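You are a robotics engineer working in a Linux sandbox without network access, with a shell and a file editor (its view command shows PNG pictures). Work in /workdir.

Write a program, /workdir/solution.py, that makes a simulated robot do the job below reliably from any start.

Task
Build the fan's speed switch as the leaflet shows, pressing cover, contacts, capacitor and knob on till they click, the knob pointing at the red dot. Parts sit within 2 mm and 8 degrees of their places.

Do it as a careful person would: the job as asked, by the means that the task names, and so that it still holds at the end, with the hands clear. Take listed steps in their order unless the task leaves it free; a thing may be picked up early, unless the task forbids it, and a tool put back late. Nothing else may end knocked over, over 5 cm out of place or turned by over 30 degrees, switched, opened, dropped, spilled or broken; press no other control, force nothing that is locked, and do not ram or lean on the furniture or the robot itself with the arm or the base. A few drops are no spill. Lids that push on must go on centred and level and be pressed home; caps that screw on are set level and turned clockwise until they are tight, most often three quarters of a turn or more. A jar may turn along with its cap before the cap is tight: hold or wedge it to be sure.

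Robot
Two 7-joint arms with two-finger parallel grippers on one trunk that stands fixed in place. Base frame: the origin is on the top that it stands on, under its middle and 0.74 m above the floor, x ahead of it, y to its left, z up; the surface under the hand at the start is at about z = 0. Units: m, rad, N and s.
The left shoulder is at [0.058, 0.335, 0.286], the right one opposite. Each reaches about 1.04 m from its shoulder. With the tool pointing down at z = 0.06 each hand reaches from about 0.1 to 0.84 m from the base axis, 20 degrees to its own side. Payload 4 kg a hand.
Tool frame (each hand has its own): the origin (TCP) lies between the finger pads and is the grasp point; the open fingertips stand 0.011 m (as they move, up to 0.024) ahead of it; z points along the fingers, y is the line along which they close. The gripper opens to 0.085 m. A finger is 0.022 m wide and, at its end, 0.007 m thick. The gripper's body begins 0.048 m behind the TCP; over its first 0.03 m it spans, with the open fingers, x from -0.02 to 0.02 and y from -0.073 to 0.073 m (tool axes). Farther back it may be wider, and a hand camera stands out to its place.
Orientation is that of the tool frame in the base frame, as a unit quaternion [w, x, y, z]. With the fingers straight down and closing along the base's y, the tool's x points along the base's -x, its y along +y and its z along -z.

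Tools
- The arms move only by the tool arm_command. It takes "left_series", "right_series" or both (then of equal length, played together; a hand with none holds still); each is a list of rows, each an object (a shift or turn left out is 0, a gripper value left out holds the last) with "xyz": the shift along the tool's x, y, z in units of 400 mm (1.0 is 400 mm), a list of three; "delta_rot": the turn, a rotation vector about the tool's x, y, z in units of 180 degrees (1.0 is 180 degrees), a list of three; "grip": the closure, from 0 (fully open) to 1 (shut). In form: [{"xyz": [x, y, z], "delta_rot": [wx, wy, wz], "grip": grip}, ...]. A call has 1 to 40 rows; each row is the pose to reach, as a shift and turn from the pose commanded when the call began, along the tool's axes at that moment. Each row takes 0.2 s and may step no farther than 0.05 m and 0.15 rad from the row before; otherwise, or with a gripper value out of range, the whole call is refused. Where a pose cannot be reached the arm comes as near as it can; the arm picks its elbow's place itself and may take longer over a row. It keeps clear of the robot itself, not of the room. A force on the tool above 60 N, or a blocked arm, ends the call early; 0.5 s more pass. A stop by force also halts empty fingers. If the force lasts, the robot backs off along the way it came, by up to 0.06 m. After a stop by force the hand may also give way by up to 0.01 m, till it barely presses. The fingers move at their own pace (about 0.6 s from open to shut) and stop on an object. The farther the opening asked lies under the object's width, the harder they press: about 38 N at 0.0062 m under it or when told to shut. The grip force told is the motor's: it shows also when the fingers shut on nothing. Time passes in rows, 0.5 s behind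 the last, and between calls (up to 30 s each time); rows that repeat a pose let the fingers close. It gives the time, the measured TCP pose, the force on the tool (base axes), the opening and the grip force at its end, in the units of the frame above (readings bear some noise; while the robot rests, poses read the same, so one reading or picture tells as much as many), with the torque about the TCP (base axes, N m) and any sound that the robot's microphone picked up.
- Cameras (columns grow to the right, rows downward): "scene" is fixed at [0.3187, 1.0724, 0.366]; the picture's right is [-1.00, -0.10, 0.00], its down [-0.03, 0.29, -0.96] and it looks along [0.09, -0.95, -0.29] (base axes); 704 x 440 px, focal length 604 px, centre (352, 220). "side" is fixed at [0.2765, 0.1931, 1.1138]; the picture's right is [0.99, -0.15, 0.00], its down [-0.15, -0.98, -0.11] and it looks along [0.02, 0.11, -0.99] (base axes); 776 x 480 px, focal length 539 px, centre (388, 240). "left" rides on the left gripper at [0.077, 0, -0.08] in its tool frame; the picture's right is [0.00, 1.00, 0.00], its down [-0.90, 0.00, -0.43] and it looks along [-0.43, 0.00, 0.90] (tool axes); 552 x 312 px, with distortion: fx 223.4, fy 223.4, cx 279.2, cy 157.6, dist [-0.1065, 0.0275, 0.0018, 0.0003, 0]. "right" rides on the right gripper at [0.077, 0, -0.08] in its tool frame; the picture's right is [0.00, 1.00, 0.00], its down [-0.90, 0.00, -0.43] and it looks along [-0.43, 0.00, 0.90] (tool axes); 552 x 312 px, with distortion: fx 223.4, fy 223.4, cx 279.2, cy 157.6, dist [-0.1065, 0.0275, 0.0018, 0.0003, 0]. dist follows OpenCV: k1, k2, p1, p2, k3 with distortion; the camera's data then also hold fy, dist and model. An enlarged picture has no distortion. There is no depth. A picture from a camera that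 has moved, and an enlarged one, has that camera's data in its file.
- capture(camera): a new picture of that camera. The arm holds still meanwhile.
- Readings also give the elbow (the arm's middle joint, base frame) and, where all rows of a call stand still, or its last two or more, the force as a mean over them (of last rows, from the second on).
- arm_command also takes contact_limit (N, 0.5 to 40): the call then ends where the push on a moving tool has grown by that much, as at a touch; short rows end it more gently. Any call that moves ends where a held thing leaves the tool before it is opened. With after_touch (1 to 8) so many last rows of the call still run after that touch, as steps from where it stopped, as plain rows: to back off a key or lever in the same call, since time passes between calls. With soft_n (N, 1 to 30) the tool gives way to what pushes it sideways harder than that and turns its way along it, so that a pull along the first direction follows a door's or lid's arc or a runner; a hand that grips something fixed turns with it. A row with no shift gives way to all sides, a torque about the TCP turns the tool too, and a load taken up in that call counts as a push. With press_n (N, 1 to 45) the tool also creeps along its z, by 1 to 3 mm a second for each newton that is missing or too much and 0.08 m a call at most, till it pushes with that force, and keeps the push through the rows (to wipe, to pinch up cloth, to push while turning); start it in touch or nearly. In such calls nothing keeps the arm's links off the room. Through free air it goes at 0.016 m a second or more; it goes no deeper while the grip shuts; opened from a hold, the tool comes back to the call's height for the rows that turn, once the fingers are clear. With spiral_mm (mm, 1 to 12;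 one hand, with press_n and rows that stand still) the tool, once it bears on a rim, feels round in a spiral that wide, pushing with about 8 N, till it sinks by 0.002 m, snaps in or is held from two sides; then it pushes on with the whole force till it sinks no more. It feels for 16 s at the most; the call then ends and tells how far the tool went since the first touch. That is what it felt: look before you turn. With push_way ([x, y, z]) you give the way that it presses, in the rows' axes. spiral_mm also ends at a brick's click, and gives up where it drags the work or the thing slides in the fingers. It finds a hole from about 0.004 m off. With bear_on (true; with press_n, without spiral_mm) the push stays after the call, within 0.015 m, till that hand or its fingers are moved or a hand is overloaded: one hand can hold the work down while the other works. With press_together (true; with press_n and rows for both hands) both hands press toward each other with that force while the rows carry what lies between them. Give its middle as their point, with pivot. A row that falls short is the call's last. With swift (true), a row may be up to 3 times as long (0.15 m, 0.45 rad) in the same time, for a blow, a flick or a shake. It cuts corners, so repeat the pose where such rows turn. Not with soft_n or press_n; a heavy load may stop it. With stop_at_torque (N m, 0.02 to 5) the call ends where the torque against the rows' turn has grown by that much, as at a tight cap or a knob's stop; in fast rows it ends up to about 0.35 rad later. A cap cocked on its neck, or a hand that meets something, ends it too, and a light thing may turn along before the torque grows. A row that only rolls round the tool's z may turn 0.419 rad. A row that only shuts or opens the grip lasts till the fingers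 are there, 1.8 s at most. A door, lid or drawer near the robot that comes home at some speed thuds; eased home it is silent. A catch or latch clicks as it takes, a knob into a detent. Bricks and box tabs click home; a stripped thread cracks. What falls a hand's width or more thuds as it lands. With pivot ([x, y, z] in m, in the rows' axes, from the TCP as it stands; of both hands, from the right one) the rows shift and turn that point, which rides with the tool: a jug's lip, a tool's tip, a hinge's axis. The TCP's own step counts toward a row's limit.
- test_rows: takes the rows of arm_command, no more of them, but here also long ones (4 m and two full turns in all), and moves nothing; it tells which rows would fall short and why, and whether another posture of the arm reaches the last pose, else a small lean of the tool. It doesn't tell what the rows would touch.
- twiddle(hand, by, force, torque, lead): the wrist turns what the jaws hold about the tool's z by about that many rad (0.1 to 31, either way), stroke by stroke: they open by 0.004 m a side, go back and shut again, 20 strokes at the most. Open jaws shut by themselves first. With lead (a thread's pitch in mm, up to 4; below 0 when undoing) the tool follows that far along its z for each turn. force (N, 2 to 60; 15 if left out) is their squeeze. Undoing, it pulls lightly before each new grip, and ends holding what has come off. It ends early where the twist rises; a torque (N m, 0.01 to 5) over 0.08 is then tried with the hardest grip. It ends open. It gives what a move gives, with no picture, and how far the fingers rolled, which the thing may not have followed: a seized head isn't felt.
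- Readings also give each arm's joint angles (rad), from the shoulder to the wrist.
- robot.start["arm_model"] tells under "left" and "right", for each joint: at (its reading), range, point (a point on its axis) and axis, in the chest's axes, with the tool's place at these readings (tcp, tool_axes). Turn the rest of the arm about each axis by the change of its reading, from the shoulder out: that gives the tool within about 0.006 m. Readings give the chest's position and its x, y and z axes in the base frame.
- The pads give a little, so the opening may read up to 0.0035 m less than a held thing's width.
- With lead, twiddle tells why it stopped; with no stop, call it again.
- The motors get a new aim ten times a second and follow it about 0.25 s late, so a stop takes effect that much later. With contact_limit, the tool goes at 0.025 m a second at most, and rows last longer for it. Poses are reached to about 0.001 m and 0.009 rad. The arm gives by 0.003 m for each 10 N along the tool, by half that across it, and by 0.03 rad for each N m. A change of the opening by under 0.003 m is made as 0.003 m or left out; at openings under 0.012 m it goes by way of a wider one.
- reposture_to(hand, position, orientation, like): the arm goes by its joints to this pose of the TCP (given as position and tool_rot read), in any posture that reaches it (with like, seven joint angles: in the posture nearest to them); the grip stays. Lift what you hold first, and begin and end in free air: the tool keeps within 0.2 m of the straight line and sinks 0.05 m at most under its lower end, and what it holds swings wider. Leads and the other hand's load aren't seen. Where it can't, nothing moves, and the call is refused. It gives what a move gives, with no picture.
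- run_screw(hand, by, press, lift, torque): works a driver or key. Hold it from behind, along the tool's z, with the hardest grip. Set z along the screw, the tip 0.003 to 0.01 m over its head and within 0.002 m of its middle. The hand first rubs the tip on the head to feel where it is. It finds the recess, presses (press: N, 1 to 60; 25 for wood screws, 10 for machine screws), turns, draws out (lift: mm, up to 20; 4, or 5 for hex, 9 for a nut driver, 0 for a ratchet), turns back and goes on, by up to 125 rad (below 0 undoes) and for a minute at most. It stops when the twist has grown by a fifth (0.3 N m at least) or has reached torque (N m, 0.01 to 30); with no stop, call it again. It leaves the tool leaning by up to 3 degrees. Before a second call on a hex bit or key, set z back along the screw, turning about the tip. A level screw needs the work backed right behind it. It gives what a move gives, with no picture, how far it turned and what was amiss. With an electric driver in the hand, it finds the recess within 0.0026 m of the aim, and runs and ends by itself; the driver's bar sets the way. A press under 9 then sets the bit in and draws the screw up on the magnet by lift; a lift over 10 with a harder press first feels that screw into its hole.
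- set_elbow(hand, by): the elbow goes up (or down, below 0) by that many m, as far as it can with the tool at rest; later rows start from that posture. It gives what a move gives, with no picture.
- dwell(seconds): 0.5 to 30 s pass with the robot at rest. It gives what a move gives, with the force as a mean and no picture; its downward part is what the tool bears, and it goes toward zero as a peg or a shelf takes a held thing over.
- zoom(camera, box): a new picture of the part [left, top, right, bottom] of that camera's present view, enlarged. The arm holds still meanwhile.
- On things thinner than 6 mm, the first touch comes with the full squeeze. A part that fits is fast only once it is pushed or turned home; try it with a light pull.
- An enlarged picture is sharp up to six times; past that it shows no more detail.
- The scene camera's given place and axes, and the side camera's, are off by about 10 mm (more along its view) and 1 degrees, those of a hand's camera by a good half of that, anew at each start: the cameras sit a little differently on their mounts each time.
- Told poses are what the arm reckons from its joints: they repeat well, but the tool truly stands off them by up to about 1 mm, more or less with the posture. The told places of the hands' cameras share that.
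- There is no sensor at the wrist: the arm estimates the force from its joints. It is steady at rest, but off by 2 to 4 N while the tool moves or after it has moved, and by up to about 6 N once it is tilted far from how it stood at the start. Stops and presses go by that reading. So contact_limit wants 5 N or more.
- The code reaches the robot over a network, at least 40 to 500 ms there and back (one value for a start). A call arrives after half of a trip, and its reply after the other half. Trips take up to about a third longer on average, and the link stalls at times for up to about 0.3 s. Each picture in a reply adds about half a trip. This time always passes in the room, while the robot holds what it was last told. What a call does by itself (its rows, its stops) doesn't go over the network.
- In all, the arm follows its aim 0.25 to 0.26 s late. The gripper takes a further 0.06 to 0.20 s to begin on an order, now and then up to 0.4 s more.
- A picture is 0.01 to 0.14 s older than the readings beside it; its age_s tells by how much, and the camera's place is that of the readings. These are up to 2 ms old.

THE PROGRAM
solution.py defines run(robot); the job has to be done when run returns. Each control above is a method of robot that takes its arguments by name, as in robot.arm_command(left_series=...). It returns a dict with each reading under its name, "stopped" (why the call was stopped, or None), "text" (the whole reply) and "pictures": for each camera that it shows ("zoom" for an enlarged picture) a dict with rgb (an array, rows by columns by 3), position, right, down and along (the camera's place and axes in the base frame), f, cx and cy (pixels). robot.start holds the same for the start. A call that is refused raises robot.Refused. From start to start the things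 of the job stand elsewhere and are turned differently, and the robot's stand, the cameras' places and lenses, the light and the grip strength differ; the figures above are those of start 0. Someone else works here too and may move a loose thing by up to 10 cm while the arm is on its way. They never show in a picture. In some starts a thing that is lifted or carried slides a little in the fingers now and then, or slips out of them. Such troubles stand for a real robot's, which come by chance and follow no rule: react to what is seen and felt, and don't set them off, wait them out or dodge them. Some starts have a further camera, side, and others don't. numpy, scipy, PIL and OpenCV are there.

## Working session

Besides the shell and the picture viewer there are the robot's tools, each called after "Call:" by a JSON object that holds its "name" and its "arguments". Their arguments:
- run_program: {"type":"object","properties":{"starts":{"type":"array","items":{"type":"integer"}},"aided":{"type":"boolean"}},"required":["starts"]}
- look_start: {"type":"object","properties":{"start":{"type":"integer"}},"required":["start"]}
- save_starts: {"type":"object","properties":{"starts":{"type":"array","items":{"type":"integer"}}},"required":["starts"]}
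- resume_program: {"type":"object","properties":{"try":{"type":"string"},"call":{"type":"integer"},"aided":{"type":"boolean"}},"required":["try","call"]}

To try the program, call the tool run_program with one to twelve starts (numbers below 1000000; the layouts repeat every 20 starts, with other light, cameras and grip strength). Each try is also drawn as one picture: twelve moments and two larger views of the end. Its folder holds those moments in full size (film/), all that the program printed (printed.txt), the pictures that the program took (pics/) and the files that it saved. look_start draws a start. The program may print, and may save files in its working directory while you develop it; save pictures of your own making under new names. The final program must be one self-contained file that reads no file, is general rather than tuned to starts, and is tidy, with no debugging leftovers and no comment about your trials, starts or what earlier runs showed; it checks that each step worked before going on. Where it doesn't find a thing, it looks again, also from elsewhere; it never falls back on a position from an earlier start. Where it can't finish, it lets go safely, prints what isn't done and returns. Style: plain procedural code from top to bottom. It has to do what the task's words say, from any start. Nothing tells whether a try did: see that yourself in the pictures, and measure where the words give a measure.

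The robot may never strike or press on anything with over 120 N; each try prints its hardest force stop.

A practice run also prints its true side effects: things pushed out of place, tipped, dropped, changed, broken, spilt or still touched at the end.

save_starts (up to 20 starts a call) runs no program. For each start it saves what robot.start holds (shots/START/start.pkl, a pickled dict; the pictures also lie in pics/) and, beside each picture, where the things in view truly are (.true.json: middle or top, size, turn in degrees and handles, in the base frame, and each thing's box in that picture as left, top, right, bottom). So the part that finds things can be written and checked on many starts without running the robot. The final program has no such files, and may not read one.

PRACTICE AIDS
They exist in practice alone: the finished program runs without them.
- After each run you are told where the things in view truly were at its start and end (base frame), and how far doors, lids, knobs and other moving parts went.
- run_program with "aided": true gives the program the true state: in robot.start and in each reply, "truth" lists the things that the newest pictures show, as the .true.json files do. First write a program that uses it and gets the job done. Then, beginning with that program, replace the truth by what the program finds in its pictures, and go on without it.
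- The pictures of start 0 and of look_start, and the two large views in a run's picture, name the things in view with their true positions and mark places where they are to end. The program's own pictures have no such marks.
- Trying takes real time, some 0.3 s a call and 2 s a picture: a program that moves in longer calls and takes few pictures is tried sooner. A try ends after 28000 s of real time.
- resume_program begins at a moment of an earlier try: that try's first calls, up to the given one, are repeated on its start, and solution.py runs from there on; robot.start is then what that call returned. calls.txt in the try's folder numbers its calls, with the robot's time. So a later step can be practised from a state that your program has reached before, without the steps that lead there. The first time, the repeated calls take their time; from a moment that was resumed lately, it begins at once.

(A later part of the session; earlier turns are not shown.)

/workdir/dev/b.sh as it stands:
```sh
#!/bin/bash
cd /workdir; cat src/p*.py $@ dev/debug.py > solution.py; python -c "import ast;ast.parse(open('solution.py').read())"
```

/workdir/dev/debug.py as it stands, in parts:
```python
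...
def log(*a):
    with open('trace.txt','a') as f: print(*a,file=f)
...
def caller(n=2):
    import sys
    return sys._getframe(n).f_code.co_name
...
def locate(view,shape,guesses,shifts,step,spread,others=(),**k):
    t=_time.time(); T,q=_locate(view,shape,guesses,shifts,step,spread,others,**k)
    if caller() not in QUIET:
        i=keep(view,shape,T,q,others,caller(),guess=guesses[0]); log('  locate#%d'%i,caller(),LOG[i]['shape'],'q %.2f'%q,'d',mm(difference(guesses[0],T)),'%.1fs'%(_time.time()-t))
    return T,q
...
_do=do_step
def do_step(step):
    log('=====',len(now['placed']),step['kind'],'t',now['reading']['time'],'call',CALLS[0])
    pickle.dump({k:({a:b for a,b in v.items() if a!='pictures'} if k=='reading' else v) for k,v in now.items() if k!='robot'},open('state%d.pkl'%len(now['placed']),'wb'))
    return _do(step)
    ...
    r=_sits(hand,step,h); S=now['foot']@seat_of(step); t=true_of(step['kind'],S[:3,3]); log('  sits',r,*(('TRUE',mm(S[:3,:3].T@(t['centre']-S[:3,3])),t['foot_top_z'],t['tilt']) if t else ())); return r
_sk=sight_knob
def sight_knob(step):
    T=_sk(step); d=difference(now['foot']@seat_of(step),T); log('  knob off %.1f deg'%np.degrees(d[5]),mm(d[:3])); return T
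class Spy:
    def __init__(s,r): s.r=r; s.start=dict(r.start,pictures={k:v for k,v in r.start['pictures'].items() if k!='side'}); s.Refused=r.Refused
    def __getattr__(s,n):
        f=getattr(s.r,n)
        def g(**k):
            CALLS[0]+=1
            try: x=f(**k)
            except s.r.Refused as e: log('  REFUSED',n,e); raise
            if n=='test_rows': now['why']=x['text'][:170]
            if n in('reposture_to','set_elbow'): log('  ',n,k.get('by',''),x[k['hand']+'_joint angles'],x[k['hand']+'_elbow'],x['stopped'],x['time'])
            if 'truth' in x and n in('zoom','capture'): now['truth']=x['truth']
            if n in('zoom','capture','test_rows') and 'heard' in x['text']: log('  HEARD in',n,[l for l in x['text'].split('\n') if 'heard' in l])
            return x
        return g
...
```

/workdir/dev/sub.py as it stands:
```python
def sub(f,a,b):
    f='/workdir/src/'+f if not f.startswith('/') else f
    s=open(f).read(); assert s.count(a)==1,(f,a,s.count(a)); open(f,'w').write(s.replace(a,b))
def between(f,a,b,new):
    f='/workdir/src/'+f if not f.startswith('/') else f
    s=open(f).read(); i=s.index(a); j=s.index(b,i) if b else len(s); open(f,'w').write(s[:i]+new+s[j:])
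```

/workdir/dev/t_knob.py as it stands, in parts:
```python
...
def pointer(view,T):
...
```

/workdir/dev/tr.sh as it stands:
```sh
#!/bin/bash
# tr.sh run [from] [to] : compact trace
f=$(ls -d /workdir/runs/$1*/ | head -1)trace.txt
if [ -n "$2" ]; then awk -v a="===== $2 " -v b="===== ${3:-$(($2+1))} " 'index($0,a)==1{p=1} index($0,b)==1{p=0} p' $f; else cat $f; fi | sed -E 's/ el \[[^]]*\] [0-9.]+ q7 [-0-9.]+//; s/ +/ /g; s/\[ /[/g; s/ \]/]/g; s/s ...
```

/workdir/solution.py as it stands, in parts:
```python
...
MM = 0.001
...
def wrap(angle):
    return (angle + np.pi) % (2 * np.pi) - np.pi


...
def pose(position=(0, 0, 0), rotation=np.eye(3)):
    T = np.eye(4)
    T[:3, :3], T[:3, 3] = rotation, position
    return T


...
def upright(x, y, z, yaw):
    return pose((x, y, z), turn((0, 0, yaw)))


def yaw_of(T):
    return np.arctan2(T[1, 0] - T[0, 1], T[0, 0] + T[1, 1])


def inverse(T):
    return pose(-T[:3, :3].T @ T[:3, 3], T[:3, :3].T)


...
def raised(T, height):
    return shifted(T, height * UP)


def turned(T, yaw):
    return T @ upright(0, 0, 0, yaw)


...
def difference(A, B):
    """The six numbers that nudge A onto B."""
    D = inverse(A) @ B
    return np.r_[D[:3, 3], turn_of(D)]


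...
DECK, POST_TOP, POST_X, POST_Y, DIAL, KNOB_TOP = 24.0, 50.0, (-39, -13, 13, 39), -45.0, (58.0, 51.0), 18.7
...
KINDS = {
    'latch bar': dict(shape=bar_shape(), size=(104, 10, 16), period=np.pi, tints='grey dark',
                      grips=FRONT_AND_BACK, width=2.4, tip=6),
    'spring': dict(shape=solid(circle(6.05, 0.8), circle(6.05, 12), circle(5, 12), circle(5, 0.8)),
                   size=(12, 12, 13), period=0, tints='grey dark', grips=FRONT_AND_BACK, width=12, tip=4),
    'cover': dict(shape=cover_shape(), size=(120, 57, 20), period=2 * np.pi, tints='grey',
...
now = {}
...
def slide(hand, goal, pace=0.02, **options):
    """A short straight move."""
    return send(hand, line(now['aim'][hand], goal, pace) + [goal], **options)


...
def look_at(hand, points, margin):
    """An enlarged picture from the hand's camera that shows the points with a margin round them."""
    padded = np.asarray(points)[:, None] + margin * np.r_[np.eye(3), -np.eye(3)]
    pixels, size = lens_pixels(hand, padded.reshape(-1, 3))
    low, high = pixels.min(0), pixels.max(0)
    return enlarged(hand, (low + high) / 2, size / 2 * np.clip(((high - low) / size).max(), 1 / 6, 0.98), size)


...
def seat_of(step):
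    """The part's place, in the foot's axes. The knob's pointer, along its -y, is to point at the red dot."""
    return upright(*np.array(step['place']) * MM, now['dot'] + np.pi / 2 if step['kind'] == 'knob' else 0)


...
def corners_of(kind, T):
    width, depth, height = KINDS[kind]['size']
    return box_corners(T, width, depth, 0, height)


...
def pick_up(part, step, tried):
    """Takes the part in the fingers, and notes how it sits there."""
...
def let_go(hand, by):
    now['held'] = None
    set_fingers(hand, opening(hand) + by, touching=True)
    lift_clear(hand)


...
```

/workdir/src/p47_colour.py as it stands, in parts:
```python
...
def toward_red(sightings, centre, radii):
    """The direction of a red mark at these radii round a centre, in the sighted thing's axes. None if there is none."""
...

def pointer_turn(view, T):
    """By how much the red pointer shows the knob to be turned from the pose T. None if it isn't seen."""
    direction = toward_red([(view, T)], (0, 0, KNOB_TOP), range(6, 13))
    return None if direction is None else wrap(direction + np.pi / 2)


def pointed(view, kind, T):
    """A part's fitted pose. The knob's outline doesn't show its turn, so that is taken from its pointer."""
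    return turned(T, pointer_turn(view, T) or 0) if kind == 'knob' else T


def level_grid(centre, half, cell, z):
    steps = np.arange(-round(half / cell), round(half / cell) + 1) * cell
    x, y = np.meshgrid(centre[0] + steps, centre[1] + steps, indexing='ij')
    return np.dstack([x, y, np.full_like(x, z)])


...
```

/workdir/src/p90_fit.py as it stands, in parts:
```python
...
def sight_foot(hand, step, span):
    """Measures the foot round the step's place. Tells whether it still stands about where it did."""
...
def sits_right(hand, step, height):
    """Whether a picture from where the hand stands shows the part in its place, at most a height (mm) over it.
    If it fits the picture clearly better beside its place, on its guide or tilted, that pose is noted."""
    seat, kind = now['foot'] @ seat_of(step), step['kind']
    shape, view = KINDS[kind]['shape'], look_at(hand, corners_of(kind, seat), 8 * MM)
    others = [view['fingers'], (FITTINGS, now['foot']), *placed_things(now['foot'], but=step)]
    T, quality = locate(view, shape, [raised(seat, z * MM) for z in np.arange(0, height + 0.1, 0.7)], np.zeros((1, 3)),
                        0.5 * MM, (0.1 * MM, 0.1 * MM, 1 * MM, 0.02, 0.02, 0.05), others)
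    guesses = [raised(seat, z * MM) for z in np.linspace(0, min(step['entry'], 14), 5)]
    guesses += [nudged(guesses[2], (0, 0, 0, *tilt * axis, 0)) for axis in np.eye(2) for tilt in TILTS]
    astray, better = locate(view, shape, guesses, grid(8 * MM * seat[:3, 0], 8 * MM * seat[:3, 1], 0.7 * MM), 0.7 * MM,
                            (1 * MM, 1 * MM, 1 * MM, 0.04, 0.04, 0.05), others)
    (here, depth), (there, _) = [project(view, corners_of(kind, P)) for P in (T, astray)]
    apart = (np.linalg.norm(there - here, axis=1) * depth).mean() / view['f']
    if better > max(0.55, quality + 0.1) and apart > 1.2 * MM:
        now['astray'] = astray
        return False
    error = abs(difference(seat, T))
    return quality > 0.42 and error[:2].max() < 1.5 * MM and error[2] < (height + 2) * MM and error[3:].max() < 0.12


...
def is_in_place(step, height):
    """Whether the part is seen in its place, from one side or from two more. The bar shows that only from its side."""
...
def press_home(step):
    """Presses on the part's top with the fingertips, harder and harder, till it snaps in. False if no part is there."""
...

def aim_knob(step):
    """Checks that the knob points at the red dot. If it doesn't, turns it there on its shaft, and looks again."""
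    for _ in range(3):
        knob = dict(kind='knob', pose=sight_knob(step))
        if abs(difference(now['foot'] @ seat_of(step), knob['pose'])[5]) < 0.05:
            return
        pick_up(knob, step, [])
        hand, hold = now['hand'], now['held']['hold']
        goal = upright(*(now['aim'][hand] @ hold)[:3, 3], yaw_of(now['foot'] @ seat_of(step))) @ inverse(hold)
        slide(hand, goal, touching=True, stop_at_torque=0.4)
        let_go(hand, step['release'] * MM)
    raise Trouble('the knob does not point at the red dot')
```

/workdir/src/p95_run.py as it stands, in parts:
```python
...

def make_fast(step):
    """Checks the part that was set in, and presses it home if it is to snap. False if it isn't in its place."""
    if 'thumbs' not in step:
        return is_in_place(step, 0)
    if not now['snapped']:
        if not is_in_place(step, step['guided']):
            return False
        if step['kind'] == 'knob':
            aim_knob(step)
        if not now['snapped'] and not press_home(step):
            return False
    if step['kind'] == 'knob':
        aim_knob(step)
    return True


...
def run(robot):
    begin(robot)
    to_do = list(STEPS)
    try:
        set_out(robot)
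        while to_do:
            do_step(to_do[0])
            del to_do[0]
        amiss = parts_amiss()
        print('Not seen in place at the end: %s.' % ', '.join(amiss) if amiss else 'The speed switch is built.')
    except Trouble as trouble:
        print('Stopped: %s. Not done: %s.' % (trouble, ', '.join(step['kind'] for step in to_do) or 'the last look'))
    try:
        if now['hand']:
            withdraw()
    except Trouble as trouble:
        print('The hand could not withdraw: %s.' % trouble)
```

```bash
cd /workdir; dev/tr.sh 037_start475 | grep -v "sits\|sight_foot" | cut -c1-200
```

```text
===== 14 knob t 516.9 call 0
 choose pick_up left cost 0.2 gap 43 lean [-0. 0.] rolls [0.12 -0.49] 1.0s
 send l pick_up 9 gap 0.0430 to [302.8 97.2 100.1] err [-0.4 -0.2 -0.2] F [0.4, 2.4, -0.2] op 0.0435 t 520.3
 send l pick_up 8 gap 0.0430 to [195.5 -6.5 100.] err [-0.7 -0.3 0.5] F [0.5, 1.1, 0.3] op 0.0435 t 522.7
 locate#0 sight_part knob q 0.73 d [0.5 0.4 0.1 -0.1 0. -29.2] 0.1s
 send l pick_up 17 cl10 to [195.4 -7.1 32.2] err [0.2 0.6 -0.1] F [-1.1, -0.5, -0.1] op 0.0435 t 527.5
 locate#1 sight_part knob q 0.72 d [-0.3 -0. -0.2 0.1 -0. -1.3] 0.1s
 send l pick_up 2 gap 0.0000 to [195.4 -7.1 32.2] err [0.3 0.4 0.2] F [-1.0, -0.5, -0.1] op 0.0308 t 529.7
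 send l hover 13 to [350.4 138.2 103.8] err [0.4 0.7 -0.1] F [0.6, -1.4, 0.4] op 0.0308 t 533.1
 send l hover 10 cl10 to [350.7 138. 70.] err [-0. -0.2 -0.] F [1.5, -0.9, 0.2] op 0.0308 t 536.5
 locate#3 hold_in q 0.76
 hold [-0.9 -0.1 -1.3] [-1.4 -7.2 9.1]
 send l set_in 11 cl10 to [351.2 137.3 50.1] err [0.3 -0.2 11.7] F [-0.3, -0.1, 0.8] op 0.0308 ["TOUCH row 8] t 540.3
 out [-0.1 0.4 11.2 0.6 1.8 -2.9] False False
 send l set_in 5 {'press_n': 12, 'spiral_mm': 2.5} to [351.2 137.3 61.8] err [-2.2 0.6 -9.4] F [0.4, -0.5, 1.6] op 0.0308 ['the left tool went since the first touch: [-0.0025, 0.0004, 0.0003]', 'stopp
 out [0.6 -1.8 1.8 14.7 2.2 -0.2] True False
 send l let_go 2 gap 0.0368 to [349. 137.9 52.4] err [-0.1 0. -0.1] F [0.5, -0.5, -0.2] op 0.0367 t 560.2
 send l lift_clear 6 to [349. 137.9 100.] err [0. -0.4 -0.2] F [1.7, -1.5, 0.1] op 0.0373 t 562.2
 send l go_over 4 gap 0.0850 to [351. 107.7 100.] err [-0.2 0.4 -0.8] F [-0.2, -1.8, 0.7] op 0.0853 t 565.5
 locate#8 sight_knob knob q 0.63 d [0. 0.3 1.9 -0.2 0. 0.] 0.1s
 knob off 13.5 deg [0. 0.3 1.9]
 choose pick_up left cost 0.1 gap 43 lean [0. 0.] rolls [0.26 0.02] 0.6s
 send l pick_up 7 gap 0.0430 to [349.5 137.6 100.] err [-0.1 -0.1 0.5] F [0.4, -0.4, -0.1] op 0.0429 t 569.7
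 locate#9 sight_part knob q 0.74 d [0.2 -0.3 0.1 -0.1 -0. 13.9] 0.1s
 send l pick_up 13 cl10 to [349.2 137.6 54.] err [0.1 -0.1 0.] F [0.7, -0.6, 0.6] op 0.0429 t 573.6
 locate#10 sight_part knob q 0.70 d [-0.6 0. -0. -0.1 -0. 7.7] 0.1s
 send l pick_up 2 gap 0.0000 to [349.2 137.6 54.] err [0.2 -0.2 0.2] F [0.5, -1.0, 0.7] op 0.0308 t 575.9
 send l aim_knob 4 {'stop_at_torque': 0.4} to [349.2 137.6 54.] err [0.5 0.3 0.2] F [-0.3, -1.0, 1.8] op 0.0308 t 577.4
 send l let_go 2 gap 0.0368 to [349.2 137.6 54.] err [0.4 0.3 0.2] F [-0.5, -0.8, 1.4] op 0.0373 t 578.9
 send l lift_clear 6 to [349.2 137.6 100.] err [0.2 -0.3 0.2] F [-0.3, 0.2, -0.6] op 0.0373 t 580.9
 send l go_over 4 gap 0.0850 to [379.4 137.8 100.] err [-0.5 0.7 0.] F [-1.2, -1.1, 0.0] op 0.0853 t 583.0
 locate#12 sight_knob knob q 0.69 d [-0.4 0.1 1.3 -0.1 -0.1 -0.] 0.1s
 knob off -0.3 deg [-0.4 0.1 1.3]
 choose press_home left cost 0.5 gap 0 lean [0. 0.] rolls [-0.24] 0.6s
 send l press_home 6 gap 0.0000 to [348. 138.3 100.] err [0.3 0.3 -0.2] F [0.6, 0.8, 1.0] op 0.0 t 586.5
 send l press_home 15 cl7 to [348.9 138. 58.8] err [-0.3 0.5 9.8] F [0.0, -0.1, 0.2] op 0.0 ["TOUCH row 13] t 590.5
 send l press_home 5 {'press_n': 16} to [348.9 138. 68.6] err [-0.2 0.3 -0.6] F [-1.2, 1.2, 16.9] op 0.0 t 592.4
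 send l press_home 5 {'press_n': 26} to [347.3 139.5 60.6] err [1.1 -1.2 6.2] F [-3.3, 0.9, 29.2] op 0.0 ['heard: snap'] t 594.2
 send l lift_clear 6 to [346. 140.4 100.] err [0.7 -0.1 1.6] F [0.7, -0.1, -0.3] op 0.0 t 596.2
 send l go_over 2 gap 0.0850 to [348.9 108. 100.] err [-0.2 -0.5 -0.2] F [0.8, 0.0, -0.1] op 0.0848 t 597.9
 locate#15 sight_knob knob q 0.65 d [-0. 0.4 0.6 -0.2 -0. -0.] 0.1s
 knob off 19.3 deg [-0. 0.4 0.6]
 choose pick_up left cost 0.1 gap 43 lean [0. 0.] rolls [0.01 -0.33] 0.6s
 send l pick_up 5 gap 0.0430 to [349.3 137.3 100.] err [0.3 0.2 -0.1] F [-0.7, -1.4, -1.2] op 0.0435 t 601.7
 locate#16 sight_part knob q 0.74 d [-0.1 -0.4 0.1 -0.1 -0. 6.3] 0.1s
 send l pick_up 13 cl10 to [349.2 137.7 52.9] err [-0.2 0.1 -0.5] F [-1.3, -0.9, 0.2] op 0.0435 t 605.7
 locate#17 sight_part knob q 0.70 d [-0.2 0.5 -0. -0. -0. 9.8] 0.1s
 send l pick_up 2 gap 0.0000 to [349.2 137.7 52.9] err [-0.1 0. -0.2] F [-1.2, -0.9, 0.2] op 0.0308 t 607.7
 send l aim_knob 4 {'stop_at_torque': 0.4} to [349.3 137.9 52.9] err [-0.1 -0.3 -0.2] F [0.2, -0.3, 0.7] op 0.0308 ['stopped in row 2 (left hand): the torque grew by the amount asked; the commanded po
 send l let_go 2 gap 0.0368 to [349.2 137.6 52.7] err [0. 0. -0.1] F [-0.4, -0.5, 0.6] op 0.0367 t 610.3
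 send l lift_clear 6 to [349.2 137.6 100.] err [-0.4 0.2 0.3] F [-1.3, -0.4, -0.5] op 0.0373 t 612.3
 send l go_over 3 gap 0.0850 to [349.1 107.7 100.] err [-0.1 -0.3 0.] F [-0.5, -0.2, 1.0] op 0.0853 t 614.7
 locate#19 sight_knob knob q 0.66 d [-0.1 0.4 0.8 -0.2 -0. -0.] 0.1s
 knob off 16.3 deg [-0.1 0.4 0.8]
 choose pick_up left cost 0.1 gap 43 lean [0. 0.] rolls [-0.04 -0.33] 0.7s
 send l pick_up 3 gap 0.0430 to [349.5 137.4 100.] err [0.3 0.4 -0.2] F [-1.0, -0.2, 0.0] op 0.0429 t 617.7
 locate#20 sight_part knob q 0.73 d [-0.2 -0.2 0.1 -0.1 -0. 10.8] 0.1s
 send l pick_up 13 cl10 to [349.6 137.7 52.9] err [0.2 0. -0.] F [-0.5, -0.6, 0.2] op 0.0429 t 621.7
 locate#21 sight_part knob q 0.72 d [0.2 0.3 0. -0.1 0. 1.2] 0.1s
 send l pick_up 2 gap 0.0000 to [349.6 137.7 52.9] err [-0.3 -0.4 0.1] F [-2.2, -2.3, 0.0] op 0.0308 t 623.9
 send l aim_knob 4 {'stop_at_torque': 0.4} to [349.6 137.7 52.9] err [-0.3 -0.4 0.1] F [-0.4, -1.4, 1.3] op 0.0308 ['stopped in row 2 (left hand): the torque grew by the amount asked; the commanded po
 send l let_go 2 gap 0.0368 to [349.3 137.3 53.] err [0. 0. -0.1] F [0.1, -0.7, 1.2] op 0.0373 t 626.5
 send l lift_clear 6 to [349.3 137.3 100.] err [0.2 0. 0.] F [0.6, 0.2, -1.4] op 0.0373 t 628.4
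 send l go_over 3 gap 0.0850 to [349.3 107.8 100.] err [-0.4 -0.5 -0.4] F [-0.1, 0.1, 1.0] op 0.0853 t 630.4
 locate#23 sight_knob knob q 0.64 d [-0. 0.4 0.6 -0.2 -0. 0.] 0.1s
 knob off 13.8 deg [-0. 0.4 0.6]
 choose pick_up left cost 0.1 gap 43 lean [0. 0.] rolls [-0.09 -0.33] 0.6s
 send l pick_up 5 gap 0.0430 to [349.3 137. 100.] err [-0.1 0.5 0.8] F [-0.4, -1.1, -0.3] op 0.0429 t 634.1
 locate#24 sight_part knob q 0.73 d [-0.3 -0.4 0.2 -0.1 -0. 4.] 0.1s
 send l pick_up 13 cl10 to [349.3 137.5 52.9] err [-0.1 -0.1 0.1] F [0.8, -0.8, 1.2] op 0.0429 t 638.2
 locate#25 sight_part knob q 0.73 d [-0. 0.3 0.1 -0.1 -0. 6.6] 0.1s
 send l pick_up 2 gap 0.0000 to [349.3 137.5 52.9] err [-0.2 -0. -0.1] F [0.8, -0.6, 1.3] op 0.0308 t 640.4
 send l aim_knob 4 {'stop_at_torque': 0.4} to [349.4 137.6 52.9] err [-0.3 -0.1 -0.1] F [-1.5, -0.6, 1.7] op 0.0308 ['stopped in row 3 (left hand): the torque grew by the amount asked; the commanded p
 send l let_go 2 gap 0.0368 to [349.1 137.5 52.8] err [0. 0. 0.] F [-1.3, -0.4, 1.6] op 0.0367 t 643.0
 send l lift_clear 6 to [349.1 137.5 100.] err [0. -0.1 -0.4] F [-0.5, 1.2, -0.1] op 0.0373 t 645.0
!!! TROUBLE aim_knob the knob does not point at the red dot
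 send l go_over 4 gap 0.0850 to [349.1 107.4 100.] err [-0.5 0.3 0.6] F [-0.9, 0.4, 0.3] op 0.0853 t 647.5
 locate#27 sight_knob knob q 0.62 d [0.1 0.4 0.8 -0.2 0. 0.] 0.1s
 knob off -9.2 deg [0.1 0.4 0.8]
 choose pick_up left cost 0.0 gap 43 lean [0. 0.] rolls [-0.14 0.02] 0.7s
 send l pick_up 2 gap 0.0430 to [349.4 137.5 100.] err [-0. -0. -0.1] F [0.7, -0.8, 0.7] op 0.0429 t 651.0
 locate#28 sight_part knob q 0.72 d [0.1 0.1 0.2 -0.1 -0. 2.] 0.1s
 send l pick_up 13 cl10 to [349.4 137.4 52.9] err [-0.1 0.1 -0.] F [1.3, -1.0, 1.8] op 0.0429 t 655.0
 locate#29 sight_part knob q 0.73 d [0.1 0. -0.1 -0. 0. 3.5] 0.1s
 send l pick_up 2 gap 0.0000 to [349.4 137.4 52.9] err [-0.2 -0.2 0.3] F [1.4, -0.8, 1.5] op 0.0308 t 657.0
 send l aim_knob 3 {'stop_at_torque': 0.4} to [349.3 137.4 52.9] err [-0. -0.3 0.3] F [1.8, 1.3, 1.1] op 0.0308 ['stopped in row 3 (left hand): the torque grew by the amount asked; the commanded pose 
 send l let_go 2 gap 0.0368 to [349.3 137.1 53.2] err [0. 0. -0.1] F [1.6, 0.9, 1.1] op 0.0373 t 659.6
 send l lift_clear 6 to [349.3 137.1 100.] err [-0.2 0.3 0.5] F [0.4, -0.5, -0.5] op 0.0373 t 661.6
 send l go_over 3 gap 0.0850 to [349.2 107.9 100.] err [0.4 -0.3 -0.6] F [0.9, -0.5, 1.1] op 0.0853 t 664.0
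 locate#31 sight_knob knob q 0.63 d [0. 0.4 0.8 -0.2 0. -0.] 0.1s
 knob off -5.9 deg [0. 0.4 0.8]
 choose pick_up left cost 0.0 gap 43 lean [0. 0.] rolls [-0.08 0.02] 0.7s
 send l pick_up 5 gap 0.0430 to [349.6 137.6 100.] err [0.2 -0.1 -0.5] F [0.9, -1.3, -0.9] op 0.0429 t 667.8
 locate#32 sight_part knob q 0.72 d [0.2 -0.1 0.1 -0.1 -0. 5.] 0.1s
 send l pick_up 13 cl10 to [349.3 137.6 52.8] err [0.3 -0.2 -0.2] F [-0.6, 0.9, 1.6] op 0.0429 t 671.8
 locate#33 sight_part knob q 0.72 d [-0. 0.4 -0. -0.1 -0. 3.8] 0.2s
 send l pick_up 2 gap 0.0000 to [349.3 137.6 52.8] err [0.2 -0.3 -0.] F [-0.9, 1.0, 1.3] op 0.0308 t 674.5
 send l aim_knob 2 {'stop_at_torque': 0.4} to [349.3 137.6 52.8] err [0.3 -0.3 -0.] F [0.8, 0.9, 1.0] op 0.0308 ['stopped in row 2 (left hand): the torque grew by the amount asked; the commanded pose 
 send l let_go 2 gap 0.0368 to [349.6 137.3 52.8] err [-0.1 0. 0.] F [1.1, 1.0, 0.9] op 0.0373 t 677.2
 send l lift_clear 6 to [349.6 137.3 100.] err [-0.1 0.2 0.2] F [-0.6, 1.1, 0.4] op 0.0373 t 679.2
 send l go_over 4 gap 0.0850 to [379.3 137.9 100.] err [-0.2 -0.7 -0.2] F [-0.3, 0.0, 0.0] op 0.0853 t 681.4
 locate#35 sight_knob knob q 0.70 d [-0.2 0.3 0.5 -0.1 -0.1 -0.] 0.1s
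 knob off -2.3 deg [-0.2 0.3 0.5]
 send l go_over 6 gap 0.0850 to [387.2 214.3 150.] err [0.1 -0.3 0.5] F [-0.4, -0.3, -0.5] op 0.0853 t 685.0
 send l withdraw 4 to [387.2 214.2 200.] err [0.2 -0. 0.] F [-0.3, -0.3, 0.1] op 0.0853 t 694.0
real 335 s
```

```bash
cd /workdir; dev/tr.sh 037_start475 | grep -n "aim_knob [0-9]\|heard\|HEARD\|spiral\|sight_foot" | cut -c1-330 | sed 's/stopped in row/ROW/; s/the commanded pose is now the measured one//'; ls runs/036_start475 runs/037_start475; cat runs/036_start475/calls.txt | sed -n '325,342p'
```

```text
10: locate#2 sight_foot FITTINGS q 0.84 d [-0.2 0.5 -0.6 -0.3 -0.3 -1.7] 0.2s
14: locate#4 sight_foot FITTINGS q 0.84 d [0. 0.1 -0.1 -0.2 -0.3 0.2] 0.1s
17: send l set_in 5 {'press_n': 12, 'spiral_mm': 2.5} to [351.2 137.3 61.8] err [-2.2 0.6 -9.4] F [0.4, -0.5, 1.6] op 0.0308 ['the left tool went since the first touch: [-0.0025, 0.0004, 0.0003]', 'ROW 5 (left hand): it sank and bears again, or is held from two sides; '] t 558
25: locate#7 sight_foot FITTINGS q 0.81 d [0.6 -0.6 0.1 -0.1 -0.4 -11.] 0.1s
34: send l aim_knob 4 {'stop_at_torque': 0.4} to [349.2 137.6 54.] err [0.5 0.3 0.2] F [-0.3, -1.0, 1.8] op 0.0308 t 577.4
38: locate#11 sight_foot FITTINGS q 0.85 d [0.7 -1.3 0.4 0.1 -0.2 0.1] 0.1s
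43: locate#13 sight_foot FITTINGS q 0.83 d [-0.6 1. -0.2 -0.1 -0.2 -2.3] 0.2s
46: send l press_home 5 {'press_n': 26} to [347.3 139.5 60.6] err [1.1 -1.2 6.2] F [-3.3, 0.9, 29.2] op 0.0 ['heard: snap'] t 594.2
49: locate#14 sight_foot FITTINGS q 0.86 d [0.1 0.3 -0. 0.1 -0.1 1.] 0.1s
58: send l aim_knob 4 {'stop_at_torque': 0.4} to [349.3 137.9 52.9] err [-0.1 -0.3 -0.2] F [0.2, -0.3, 0.7] op 0.0308 ['ROW 2 (left hand): the torque grew by the amount asked; '] t 608.9
62: locate#18 sight_foot FITTINGS q 0.86 d [-0.2 0.1 -0.1 0. -0.1 -0.8] 0.1s
71: send l aim_knob 4 {'stop_at_torque': 0.4} to [349.6 137.7 52.9] err [-0.3 -0.4 0.1] F [-0.4, -1.4, 1.3] op 0.0308 ['ROW 2 (left hand): the torque grew by the amount asked; '] t 625.1
75: locate#22 sight_foot FITTINGS q 0.83 d [0.4 0.2 -0. -0. -0.3 -0.2] 0.1s
84: send l aim_knob 4 {'stop_at_torque': 0.4} to [349.4 137.6 52.9] err [-0.3 -0.1 -0.1] F [-1.5, -0.6, 1.7] op 0.0308 ['ROW 3 (left hand): the torque grew by the amount asked; '] t 641.6
89: locate#26 sight_foot FITTINGS q 0.86 d [-0.4 -0.3 -0. -0. -0.2 0.3] 0.1s
98: send l aim_knob 3 {'stop_at_torque': 0.4} to [349.3 137.4 52.9] err [-0. -0.3 0.3] F [1.8, 1.3, 1.1] op 0.0308 ['ROW 3 (left hand): the torque grew by the amount asked; '] t 658.2
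102: locate#30 sight_foot FITTINGS q 0.85 d [-0.2 0.1 -0.1 -0. -0.2 -0.7] 0.1s
111: send l aim_knob 2 {'stop_at_torque': 0.4} to [349.3 137.6 52.8] err [0.3 -0.3 -0.] F [0.8, 0.9, 1.0] op 0.0308 ['ROW 2 (left hand): the torque grew by the amount asked; '] t 675.7
115: locate#34 sight_foot FITTINGS q 0.82 d [0.6 -0. 0.1 0. -0.2 0.5] 0.1s
119: locate#36 sight_foot FITTINGS q 0.84 d [0.6 -0.3 0.9 0.3 -0.1 0.6] 0.1s
runs/036_start475:
calls.txt
film
film.png
log.pkl
pics
printed.txt
solution.py
trace.txt

runs/037_start475:
calls.txt
film
film.png
log.pkl
pics
printed.txt
solution.py
state14.pkl
trace.txt
325 552.7 s arm_command
326 554.4 s arm_command
327 556.5 s arm_command
328 556.9 s test_rows
329 558.3 s arm_command
330 558.6 s zoom
331 559.2 s zoom
332 559.8 s zoom
333 560.5 s zoom
334 561.1 s zoom
335 561.7 s zoom
336 562.4 s zoom
337 563.0 s zoom
338 563.6 s zoom
339 564.3 s zoom
340 564.9 s zoom
341 566.9 s arm_command
342 569.5 s arm_command
```

```bash
cd /workdir; python - <<'E'
exec(open('dev/sub.py').read())
between('p90_fit.py','def sight_knob',None,'''def aim_knob(step):
    """Turns the knob, while it is still loose on its shaft, till it is seen to point at the red dot."""
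    for _ in range(3):
        hand = now['hand']
        sight_foot(hand, step, 4 * MM)
        seat = now['foot'] @ seat_of(step)
        view = look_at(hand, corners_of('knob', seat), 8 * MM)
        T, quality = locate(view, KINDS['knob']['shape'], [raised(seat, z * MM) for z in range(step['guided'])],
                            np.zeros((1, 3)), 0.5 * MM, (0.3 * MM, 0.3 * MM, 1 * MM, 0.001, 0.001, 0.001),
                            [view['fingers']])
        if quality < 0.42 or abs(pointer_turn(view, T)) < 0.045 or now['snapped']:
            return
        pick_up(dict(kind='knob', pose=pointed(view, 'knob', T)), step, [])
        hand, hold = now['hand'], now['held']['hold']
        goal = upright(*(now['aim'][hand] @ hold)[:3, 3], yaw_of(seat)) @ inverse(hold)
        slide(hand, goal, touching=True, stop_at_torque=0.3)
        let_go(hand, step['release'] * MM)
''')
between('p47_colour.py','def pointer_turn','def level_grid','''def pointer_turn(view, T):
    """By how much the red pointer shows the knob to be turned from the pose T."""
    direction = toward_red([(view, T)], (0, 0, KNOB_TOP), range(6, 13))
    return 0.0 if direction is None else wrap(direction + np.pi / 2)


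def pointed(view, kind, T):
    """A part's fitted pose. The knob's outline doesn't show its turn, so that is taken from its pointer."""
    return turned(T, pointer_turn(view, T)) if kind == 'knob' else T


''')
between('p95_run.py','def make_fast','def do_step','''def make_fast(step):
    """Checks the part that was set in, and presses it home if it is to snap. False if it isn't in its place."""
    if 'thumbs' not in step:
        return is_in_place(step, 0)
    if step['kind'] == 'knob':
        aim_knob(step)
    return now['snapped'] or (is_in_place(step, step['guided']) and press_home(step))


''')
sub('p90_fit.py',"    error = abs(difference(seat, T))\n","    error = abs(difference(seat, pointed(view, kind, T)))\n")
s=open('dev/debug.py').read()
i=s.index('_sk=sight_knob'); j=s.index('class Spy')
s=s[:i]+"""_pt=pointer_turn
def pointer_turn(view,T):
    a=_pt(view,T)
    if caller(3)!='parts_in': log('  pointer',caller(2),caller(3),'%.1f deg'%np.degrees(a))
    return a
"""+s[j:]
open('dev/debug.py','w').write(s)
E
cat > dev/x_knob.py <<'E'

# test: put the knob on 9 degrees off
_set_in=set_in
def set_in(hand,step):
    d=now['dot']; now['dot']=d-0.16
    try: _set_in(hand,step)
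    finally: now['dot']=d
E
dev/b.sh dev/x_knob.py; sed -i "s/    to_do = list(STEPS)/    to_do = STEPS[len(now['placed']):]/" solution.py; echo "RESUME='/workdir/runs/034_start475/state14.pkl'" >> solution.py
```

```text
(no output)
```

Call:
{"name": "resume_program", "arguments": {"try": "034_start475", "call": 304}}

```text
start 475: the program ran to its end; ended at 585 s after 50 calls; force stops 0; side effects: none; picture: runs/038_start475/film.png
truly, at the start (base frame, m): weighted fan foot middle [0.358, 0.215, 0.025], turned -136.0 degrees; key spring middle [0.549, 0.464, 0.011], turned -138.0 degrees; red switch key middle [0.526, 0.359, 0.017], turned -138.0 degrees; key spring middle [0.516, 0.434, 0.011], turned -138.0 degrees; white switch key middle [0.591, 0.418, 0.017], turned -138.0 degrees; key spring middle [0.484, 0.405, 0.011], turned -138.0 degrees; yellow switch key middle [0.493, 0.329, 0.017], turned -138.0 degrees; key spring middle [0.451, 0.375, 0.011], turned -138.0 degrees; blue switch key middle [0.558, 0.388, 0.017], turned -138.0 degrees; latch bar middle [0.59, 0.32, 0.012], turned -138.0 degrees; contact block middle [0.231, 0.102, 0.016], turned -137.0 degrees; contact block middle [0.19, 0.064, 0.016], turned -137.0 degrees; contact block middle [0.149, 0.026, 0.016], turned -137.0 degrees; switch cover middle [0.28, -0.033, 0.014], turned -137.0 degrees; capacitor middle [0.26, 0.053, 0.019], turned -137.0 degrees; timer knob middle [0.196, -0.007, 0.013], turned -137.0 degrees
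truly, at the end (base frame, m): weighted fan foot middle [0.358, 0.215, 0.025], turned -136.0 degrees; red switch key middle [0.355, 0.274, 0.05], turned -136.0 degrees; white switch key middle [0.336, 0.256, 0.05], turned -136.0 degrees; yellow switch key middle [0.318, 0.238, 0.05], turned -136.0 degrees; blue switch key middle [0.299, 0.22, 0.05], turned -137.0 degrees; contact block middle [0.338, 0.18, 0.036], turned -136.0 degrees; contact block middle [0.375, 0.216, 0.036], turned -137.0 degrees; contact block middle [0.356, 0.198, 0.036], turned -136.0 degrees; switch cover middle [0.333, 0.241, 0.034], turned -136.0 degrees; capacitor middle [0.433, 0.218, 0.038], turned -136.0 degrees; timer knob middle [0.352, 0.138, 0.034], turned -136.0 degrees; contact tray middle [0.239, 0.011, 0.006], turned -137.0 degrees; switch leaflet middle [0.604, 0.011, 0.133], turned -137.0 degrees; key tray middle [0.549, 0.366, 0.006], turned -138.0 degrees
The speed switch is built.
```

```bash
cd /workdir; dev/tr.sh 038_start475 | grep -v "sits_right [a-jl-z]\|sits_right key\|sits True" | cut -c1-230; for r in runs/03[34]_*; do dev/tr.sh $(basename $r) | awk -v r=$r '/^=====/{k=$3} /spiral_mm/{s=s" "k} END{print r,s}'; done
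```

```text
===== 14 knob t 516.9 call 0
 choose pick_up left cost 0.2 gap 43 lean [-0. 0.] rolls [0.12 -0.49] 0.9s
 send l pick_up 9 gap 0.0430 to [302.8 97.2 100.1] err [-0.7 0.7 -0.2] F [0.9, 0.5, -0.4] op 0.0435 t 520.2
 send l pick_up 8 gap 0.0430 to [195.5 -6.5 100.] err [-0.8 -0.3 0.6] F [0.8, 0.8, 0.2] op 0.0435 t 522.6
 locate#0 sight_part knob q 0.74 d [0.7 0.3 0. -0.1 0. -33.8] 0.1s
 pointer pointed sight_part -0.1 deg
 send l pick_up 17 cl10 to [195.2 -7.2 32.2] err [0.1 0.4 0.5] F [-0.8, -0.3, -0.1] op 0.0435 t 527.5
 locate#1 sight_part knob q 0.72 d [-0.6 -0.1 -0.2 0. -0. -3.3] 0.1s
 pointer pointed sight_part 0.0 deg
 send l pick_up 2 gap 0.0000 to [195.2 -7.2 32.2] err [0.1 0.3 0.9] F [-2.0, -1.1, 0.9] op 0.0308 t 529.6
 send l hover 13 to [350.6 138. 104.4] err [0.3 0.7 -0.3] F [0.1, -1.3, 0.5] op 0.0308 t 533.1
 locate#2 sight_foot FITTINGS q 0.86 d [-0.3 0.6 -0.5 -0. -0.1 0.2] 0.2s
 send l hover 10 cl10 to [351.3 137.8 70.8] err [-0.1 -0.2 -0.2] F [1.1, -1.4, 0.4] op 0.0308 t 536.5
 locate#3 hold_in q 0.75
 pointer pointed sight_held 0.0 deg
 hold [-0.4 -0.1 0.7] [-0.8 -5.6 -3.2]
 locate#4 sight_foot FITTINGS q 0.81 d [0.2 -0.2 -0.1 -0. -0. 0.7] 0.1s
 send l set_in 11 cl10 to [351. 137.5 52.9] err [0.5 -0.3 2.6] F [0.4, -0.4, 6.8] op 0.0308 t 540.8
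 out [-0.3 0.6 2.1 2.6 1.6 0.5] True False
 out [-0.3 0.6 2.1 2.6 1.6 0.5] True False
 send l let_go 2 gap 0.0368 to [351. 137.5 52.9] err [0.4 -0.2 2.7] F [0.5, -0.4, 1.6] op 0.0373 t 542.6
 send l lift_clear 6 to [351. 137.5 100.] err [0.2 -0.3 0.2] F [-1.4, -0.3, -0.4] op 0.0373 t 544.6
 locate#5 sight_foot FITTINGS q 0.81 d [-0.3 0.2 0.2 0. -0.1 -1.5] 0.2s
 locate#6 aim_knob knob q 0.64 d [0.1 0.3 1.9 -0.1 0. 0.] 0.1s
 pointer aim_knob make_fast -9.1 deg
 pointer pointed aim_knob -9.1 deg
 choose pick_up left cost 0.0 gap 43 lean [0. 0.] rolls [-0.13 0.03] 0.7s
 send l pick_up 6 gap 0.0430 to [351.5 137.5 100.] err [0.1 -0.1 0.4] F [-0.5, -0.4, 0.9] op 0.0432 t 548.2
 locate#7 sight_part knob q 0.74 d [0.1 -0. 0.1 -0.1 -0. 8.5] 0.1s
 pointer pointed sight_part -0.2 deg
 send l pick_up 13 cl10 to [351.4 137.5 54.3] err [0.1 0.1 0.] F [1.7, 0.0, 1.9] op 0.0432 t 552.3
 locate#8 sight_part knob q 0.73 d [-0.2 0.1 0.1 -0.1 0. 6.9] 0.1s
 pointer pointed sight_part 0.0 deg
 send l pick_up 2 gap 0.0000 to [351.4 137.5 54.3] err [0. 0.2 -0.1] F [1.8, -0.1, 2.3] op 0.0308 t 554.5
 send l aim_knob 3 {'stop_at_torque': 0.3} to [351.4 137.4 54.3] err [0.1 0.5 -0.1] F [1.9, -0.2, -0.6] op 0.0308 t 555.9
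 send l let_go 2 gap 0.0368 to [351.4 137.4 54.3] err [0.1 0.4 -0.1] F [1.9, -0.2, -0.6] op 0.0367 t 557.3
 send l lift_clear 6 to [351.4 137.4 100.] err [0.3 -0.1 0.5] F [-0.5, 0.4, -1.4] op 0.0373 t 559.3
 locate#9 sight_foot FITTINGS q 0.83 d [0.2 -0. 0.2 -0.1 -0.2 -1.8] 0.1s
 locate#10 aim_knob knob q 0.71 d [-0.3 0.3 2. -0.2 -0.1 0.] 0.1s
 pointer aim_knob make_fast -0.1 deg
 locate#11 sits_right knob q 0.73 d [-0. 0. 1.9 -12.9 -12.7 3.] 0.1s
 locate#12 sits_right knob q 0.72 d [-0.1 -0.4 1.3 -18.3 -2.2 2.6] 0.2s
 pointer pointed sits_right -0.3 deg
 choose press_home left cost 0.3 gap 0 lean [0. 0.] rolls [-0.23] 0.8s
 send l press_home 4 gap 0.0000 to [351.1 137.7 100.] err [0.5 0.1 0.] F [1.5, -0.7, -0.2] op 0.0 t 563.1
 locate#13 sight_foot FITTINGS q 0.83 d [0.1 -0.1 -0.3 -0.2 -0.1 1.4] 0.1s
 send l press_home 15 cl7 to [351.1 137.6 58.8] err [-0. -0.5 9.5] F [0.4, 0.7, 1.6] op 0.0 ["TOUCH row 13] t 567.2
 send l press_home 5 {'press_n': 16} to [351.1 137.6 68.3] err [-0.1 -0.3 -0.4] F [-0.2, 1.1, 18.5] op 0.0 t 569.0
 send l press_home 5 {'press_n': 26} to [349.5 138.6 59.8] err [1.3 -1.3 7.2] F [-1.1, -0.4, 25.9] op 0.0 ['heard: snap'] t 570.8
 send l lift_clear 6 to [348.7 139.1 100.] err [-0.4 0.5 -0.2] F [-0.6, -0.4, 1.4] op 0.0 t 572.8
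 send l go_over 5 gap 0.0850 to [358.4 184.5 150.] err [-0.3 -0.7 0.3] F [1.3, -0.2, 1.4] op 0.0848 t 575.7
 locate#14 sight_foot FITTINGS q 0.81 d [0.5 0. 0.1 -0.1 -0. 2.] 0.1s
 locate#33 sits_right knob q 0.74 d [-0. 0. 0.8 -8.5 -8.8 5.9] 0.0s
 locate#34 sits_right knob q 0.75 d [-0.1 0.1 1. -7.7 -5.5 6.4] 0.2s
 pointer pointed sits_right -0.2 deg
 send l withdraw 4 to [358.2 184.2 200.] err [-0.3 0.1 0.6] F [0.1, 0.0, 0.0] op 0.0848 t 584.5
real 124 s
runs/033_start445  contact
runs/033_start446  spring spring contact contact
runs/033_start459  spring spring contact contact
runs/033_start461  contact contact
runs/033_start462  contact contact
runs/033_start464  spring contact contact contact
runs/033_start467  yellow contact contact
runs/033_start474  latch red white contact
runs/033_start477  contact contact
runs/033_start478  contact contact
runs/034_start460  spring contact contact
runs/034_start463  spring spring knob
runs/034_start465  spring contact contact contact
runs/034_start466  red contact contact contact
runs/034_start468  spring contact contact
runs/034_start469  spring contact contact
runs/034_start470  spring spring contact contact contact
runs/034_start471  contact
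runs/034_start472  contact contact
runs/034_start473  contact contact contact
runs/034_start475  spring contact contact contact
runs/034_start476  contact
```

```bash
cd /workdir; sed -i "s/s.start=dict(r.start,pictures={k:v for k,v in r.start\['pictures'\].items() if k!='side'})/s.start=r.start/" dev/debug.py; grep -n "class Spy" -A1 dev/debug.py | cut -c1-160; dev/b.sh; tail -3 solution.py | cut -c1-100; cat runs/038_start475/printed.txt
```

```text
96:class Spy:
97-    def __init__(s,r): s.r=r; s.start=r.start; s.Refused=r.Refused
    except Exception: log(traceback.format_exc()); raise
    finally:
        pickle.dump(LOG,open('log.pkl','wb')); log('real %.0f s'%(_time.time()-t))
The speed switch is built.
```

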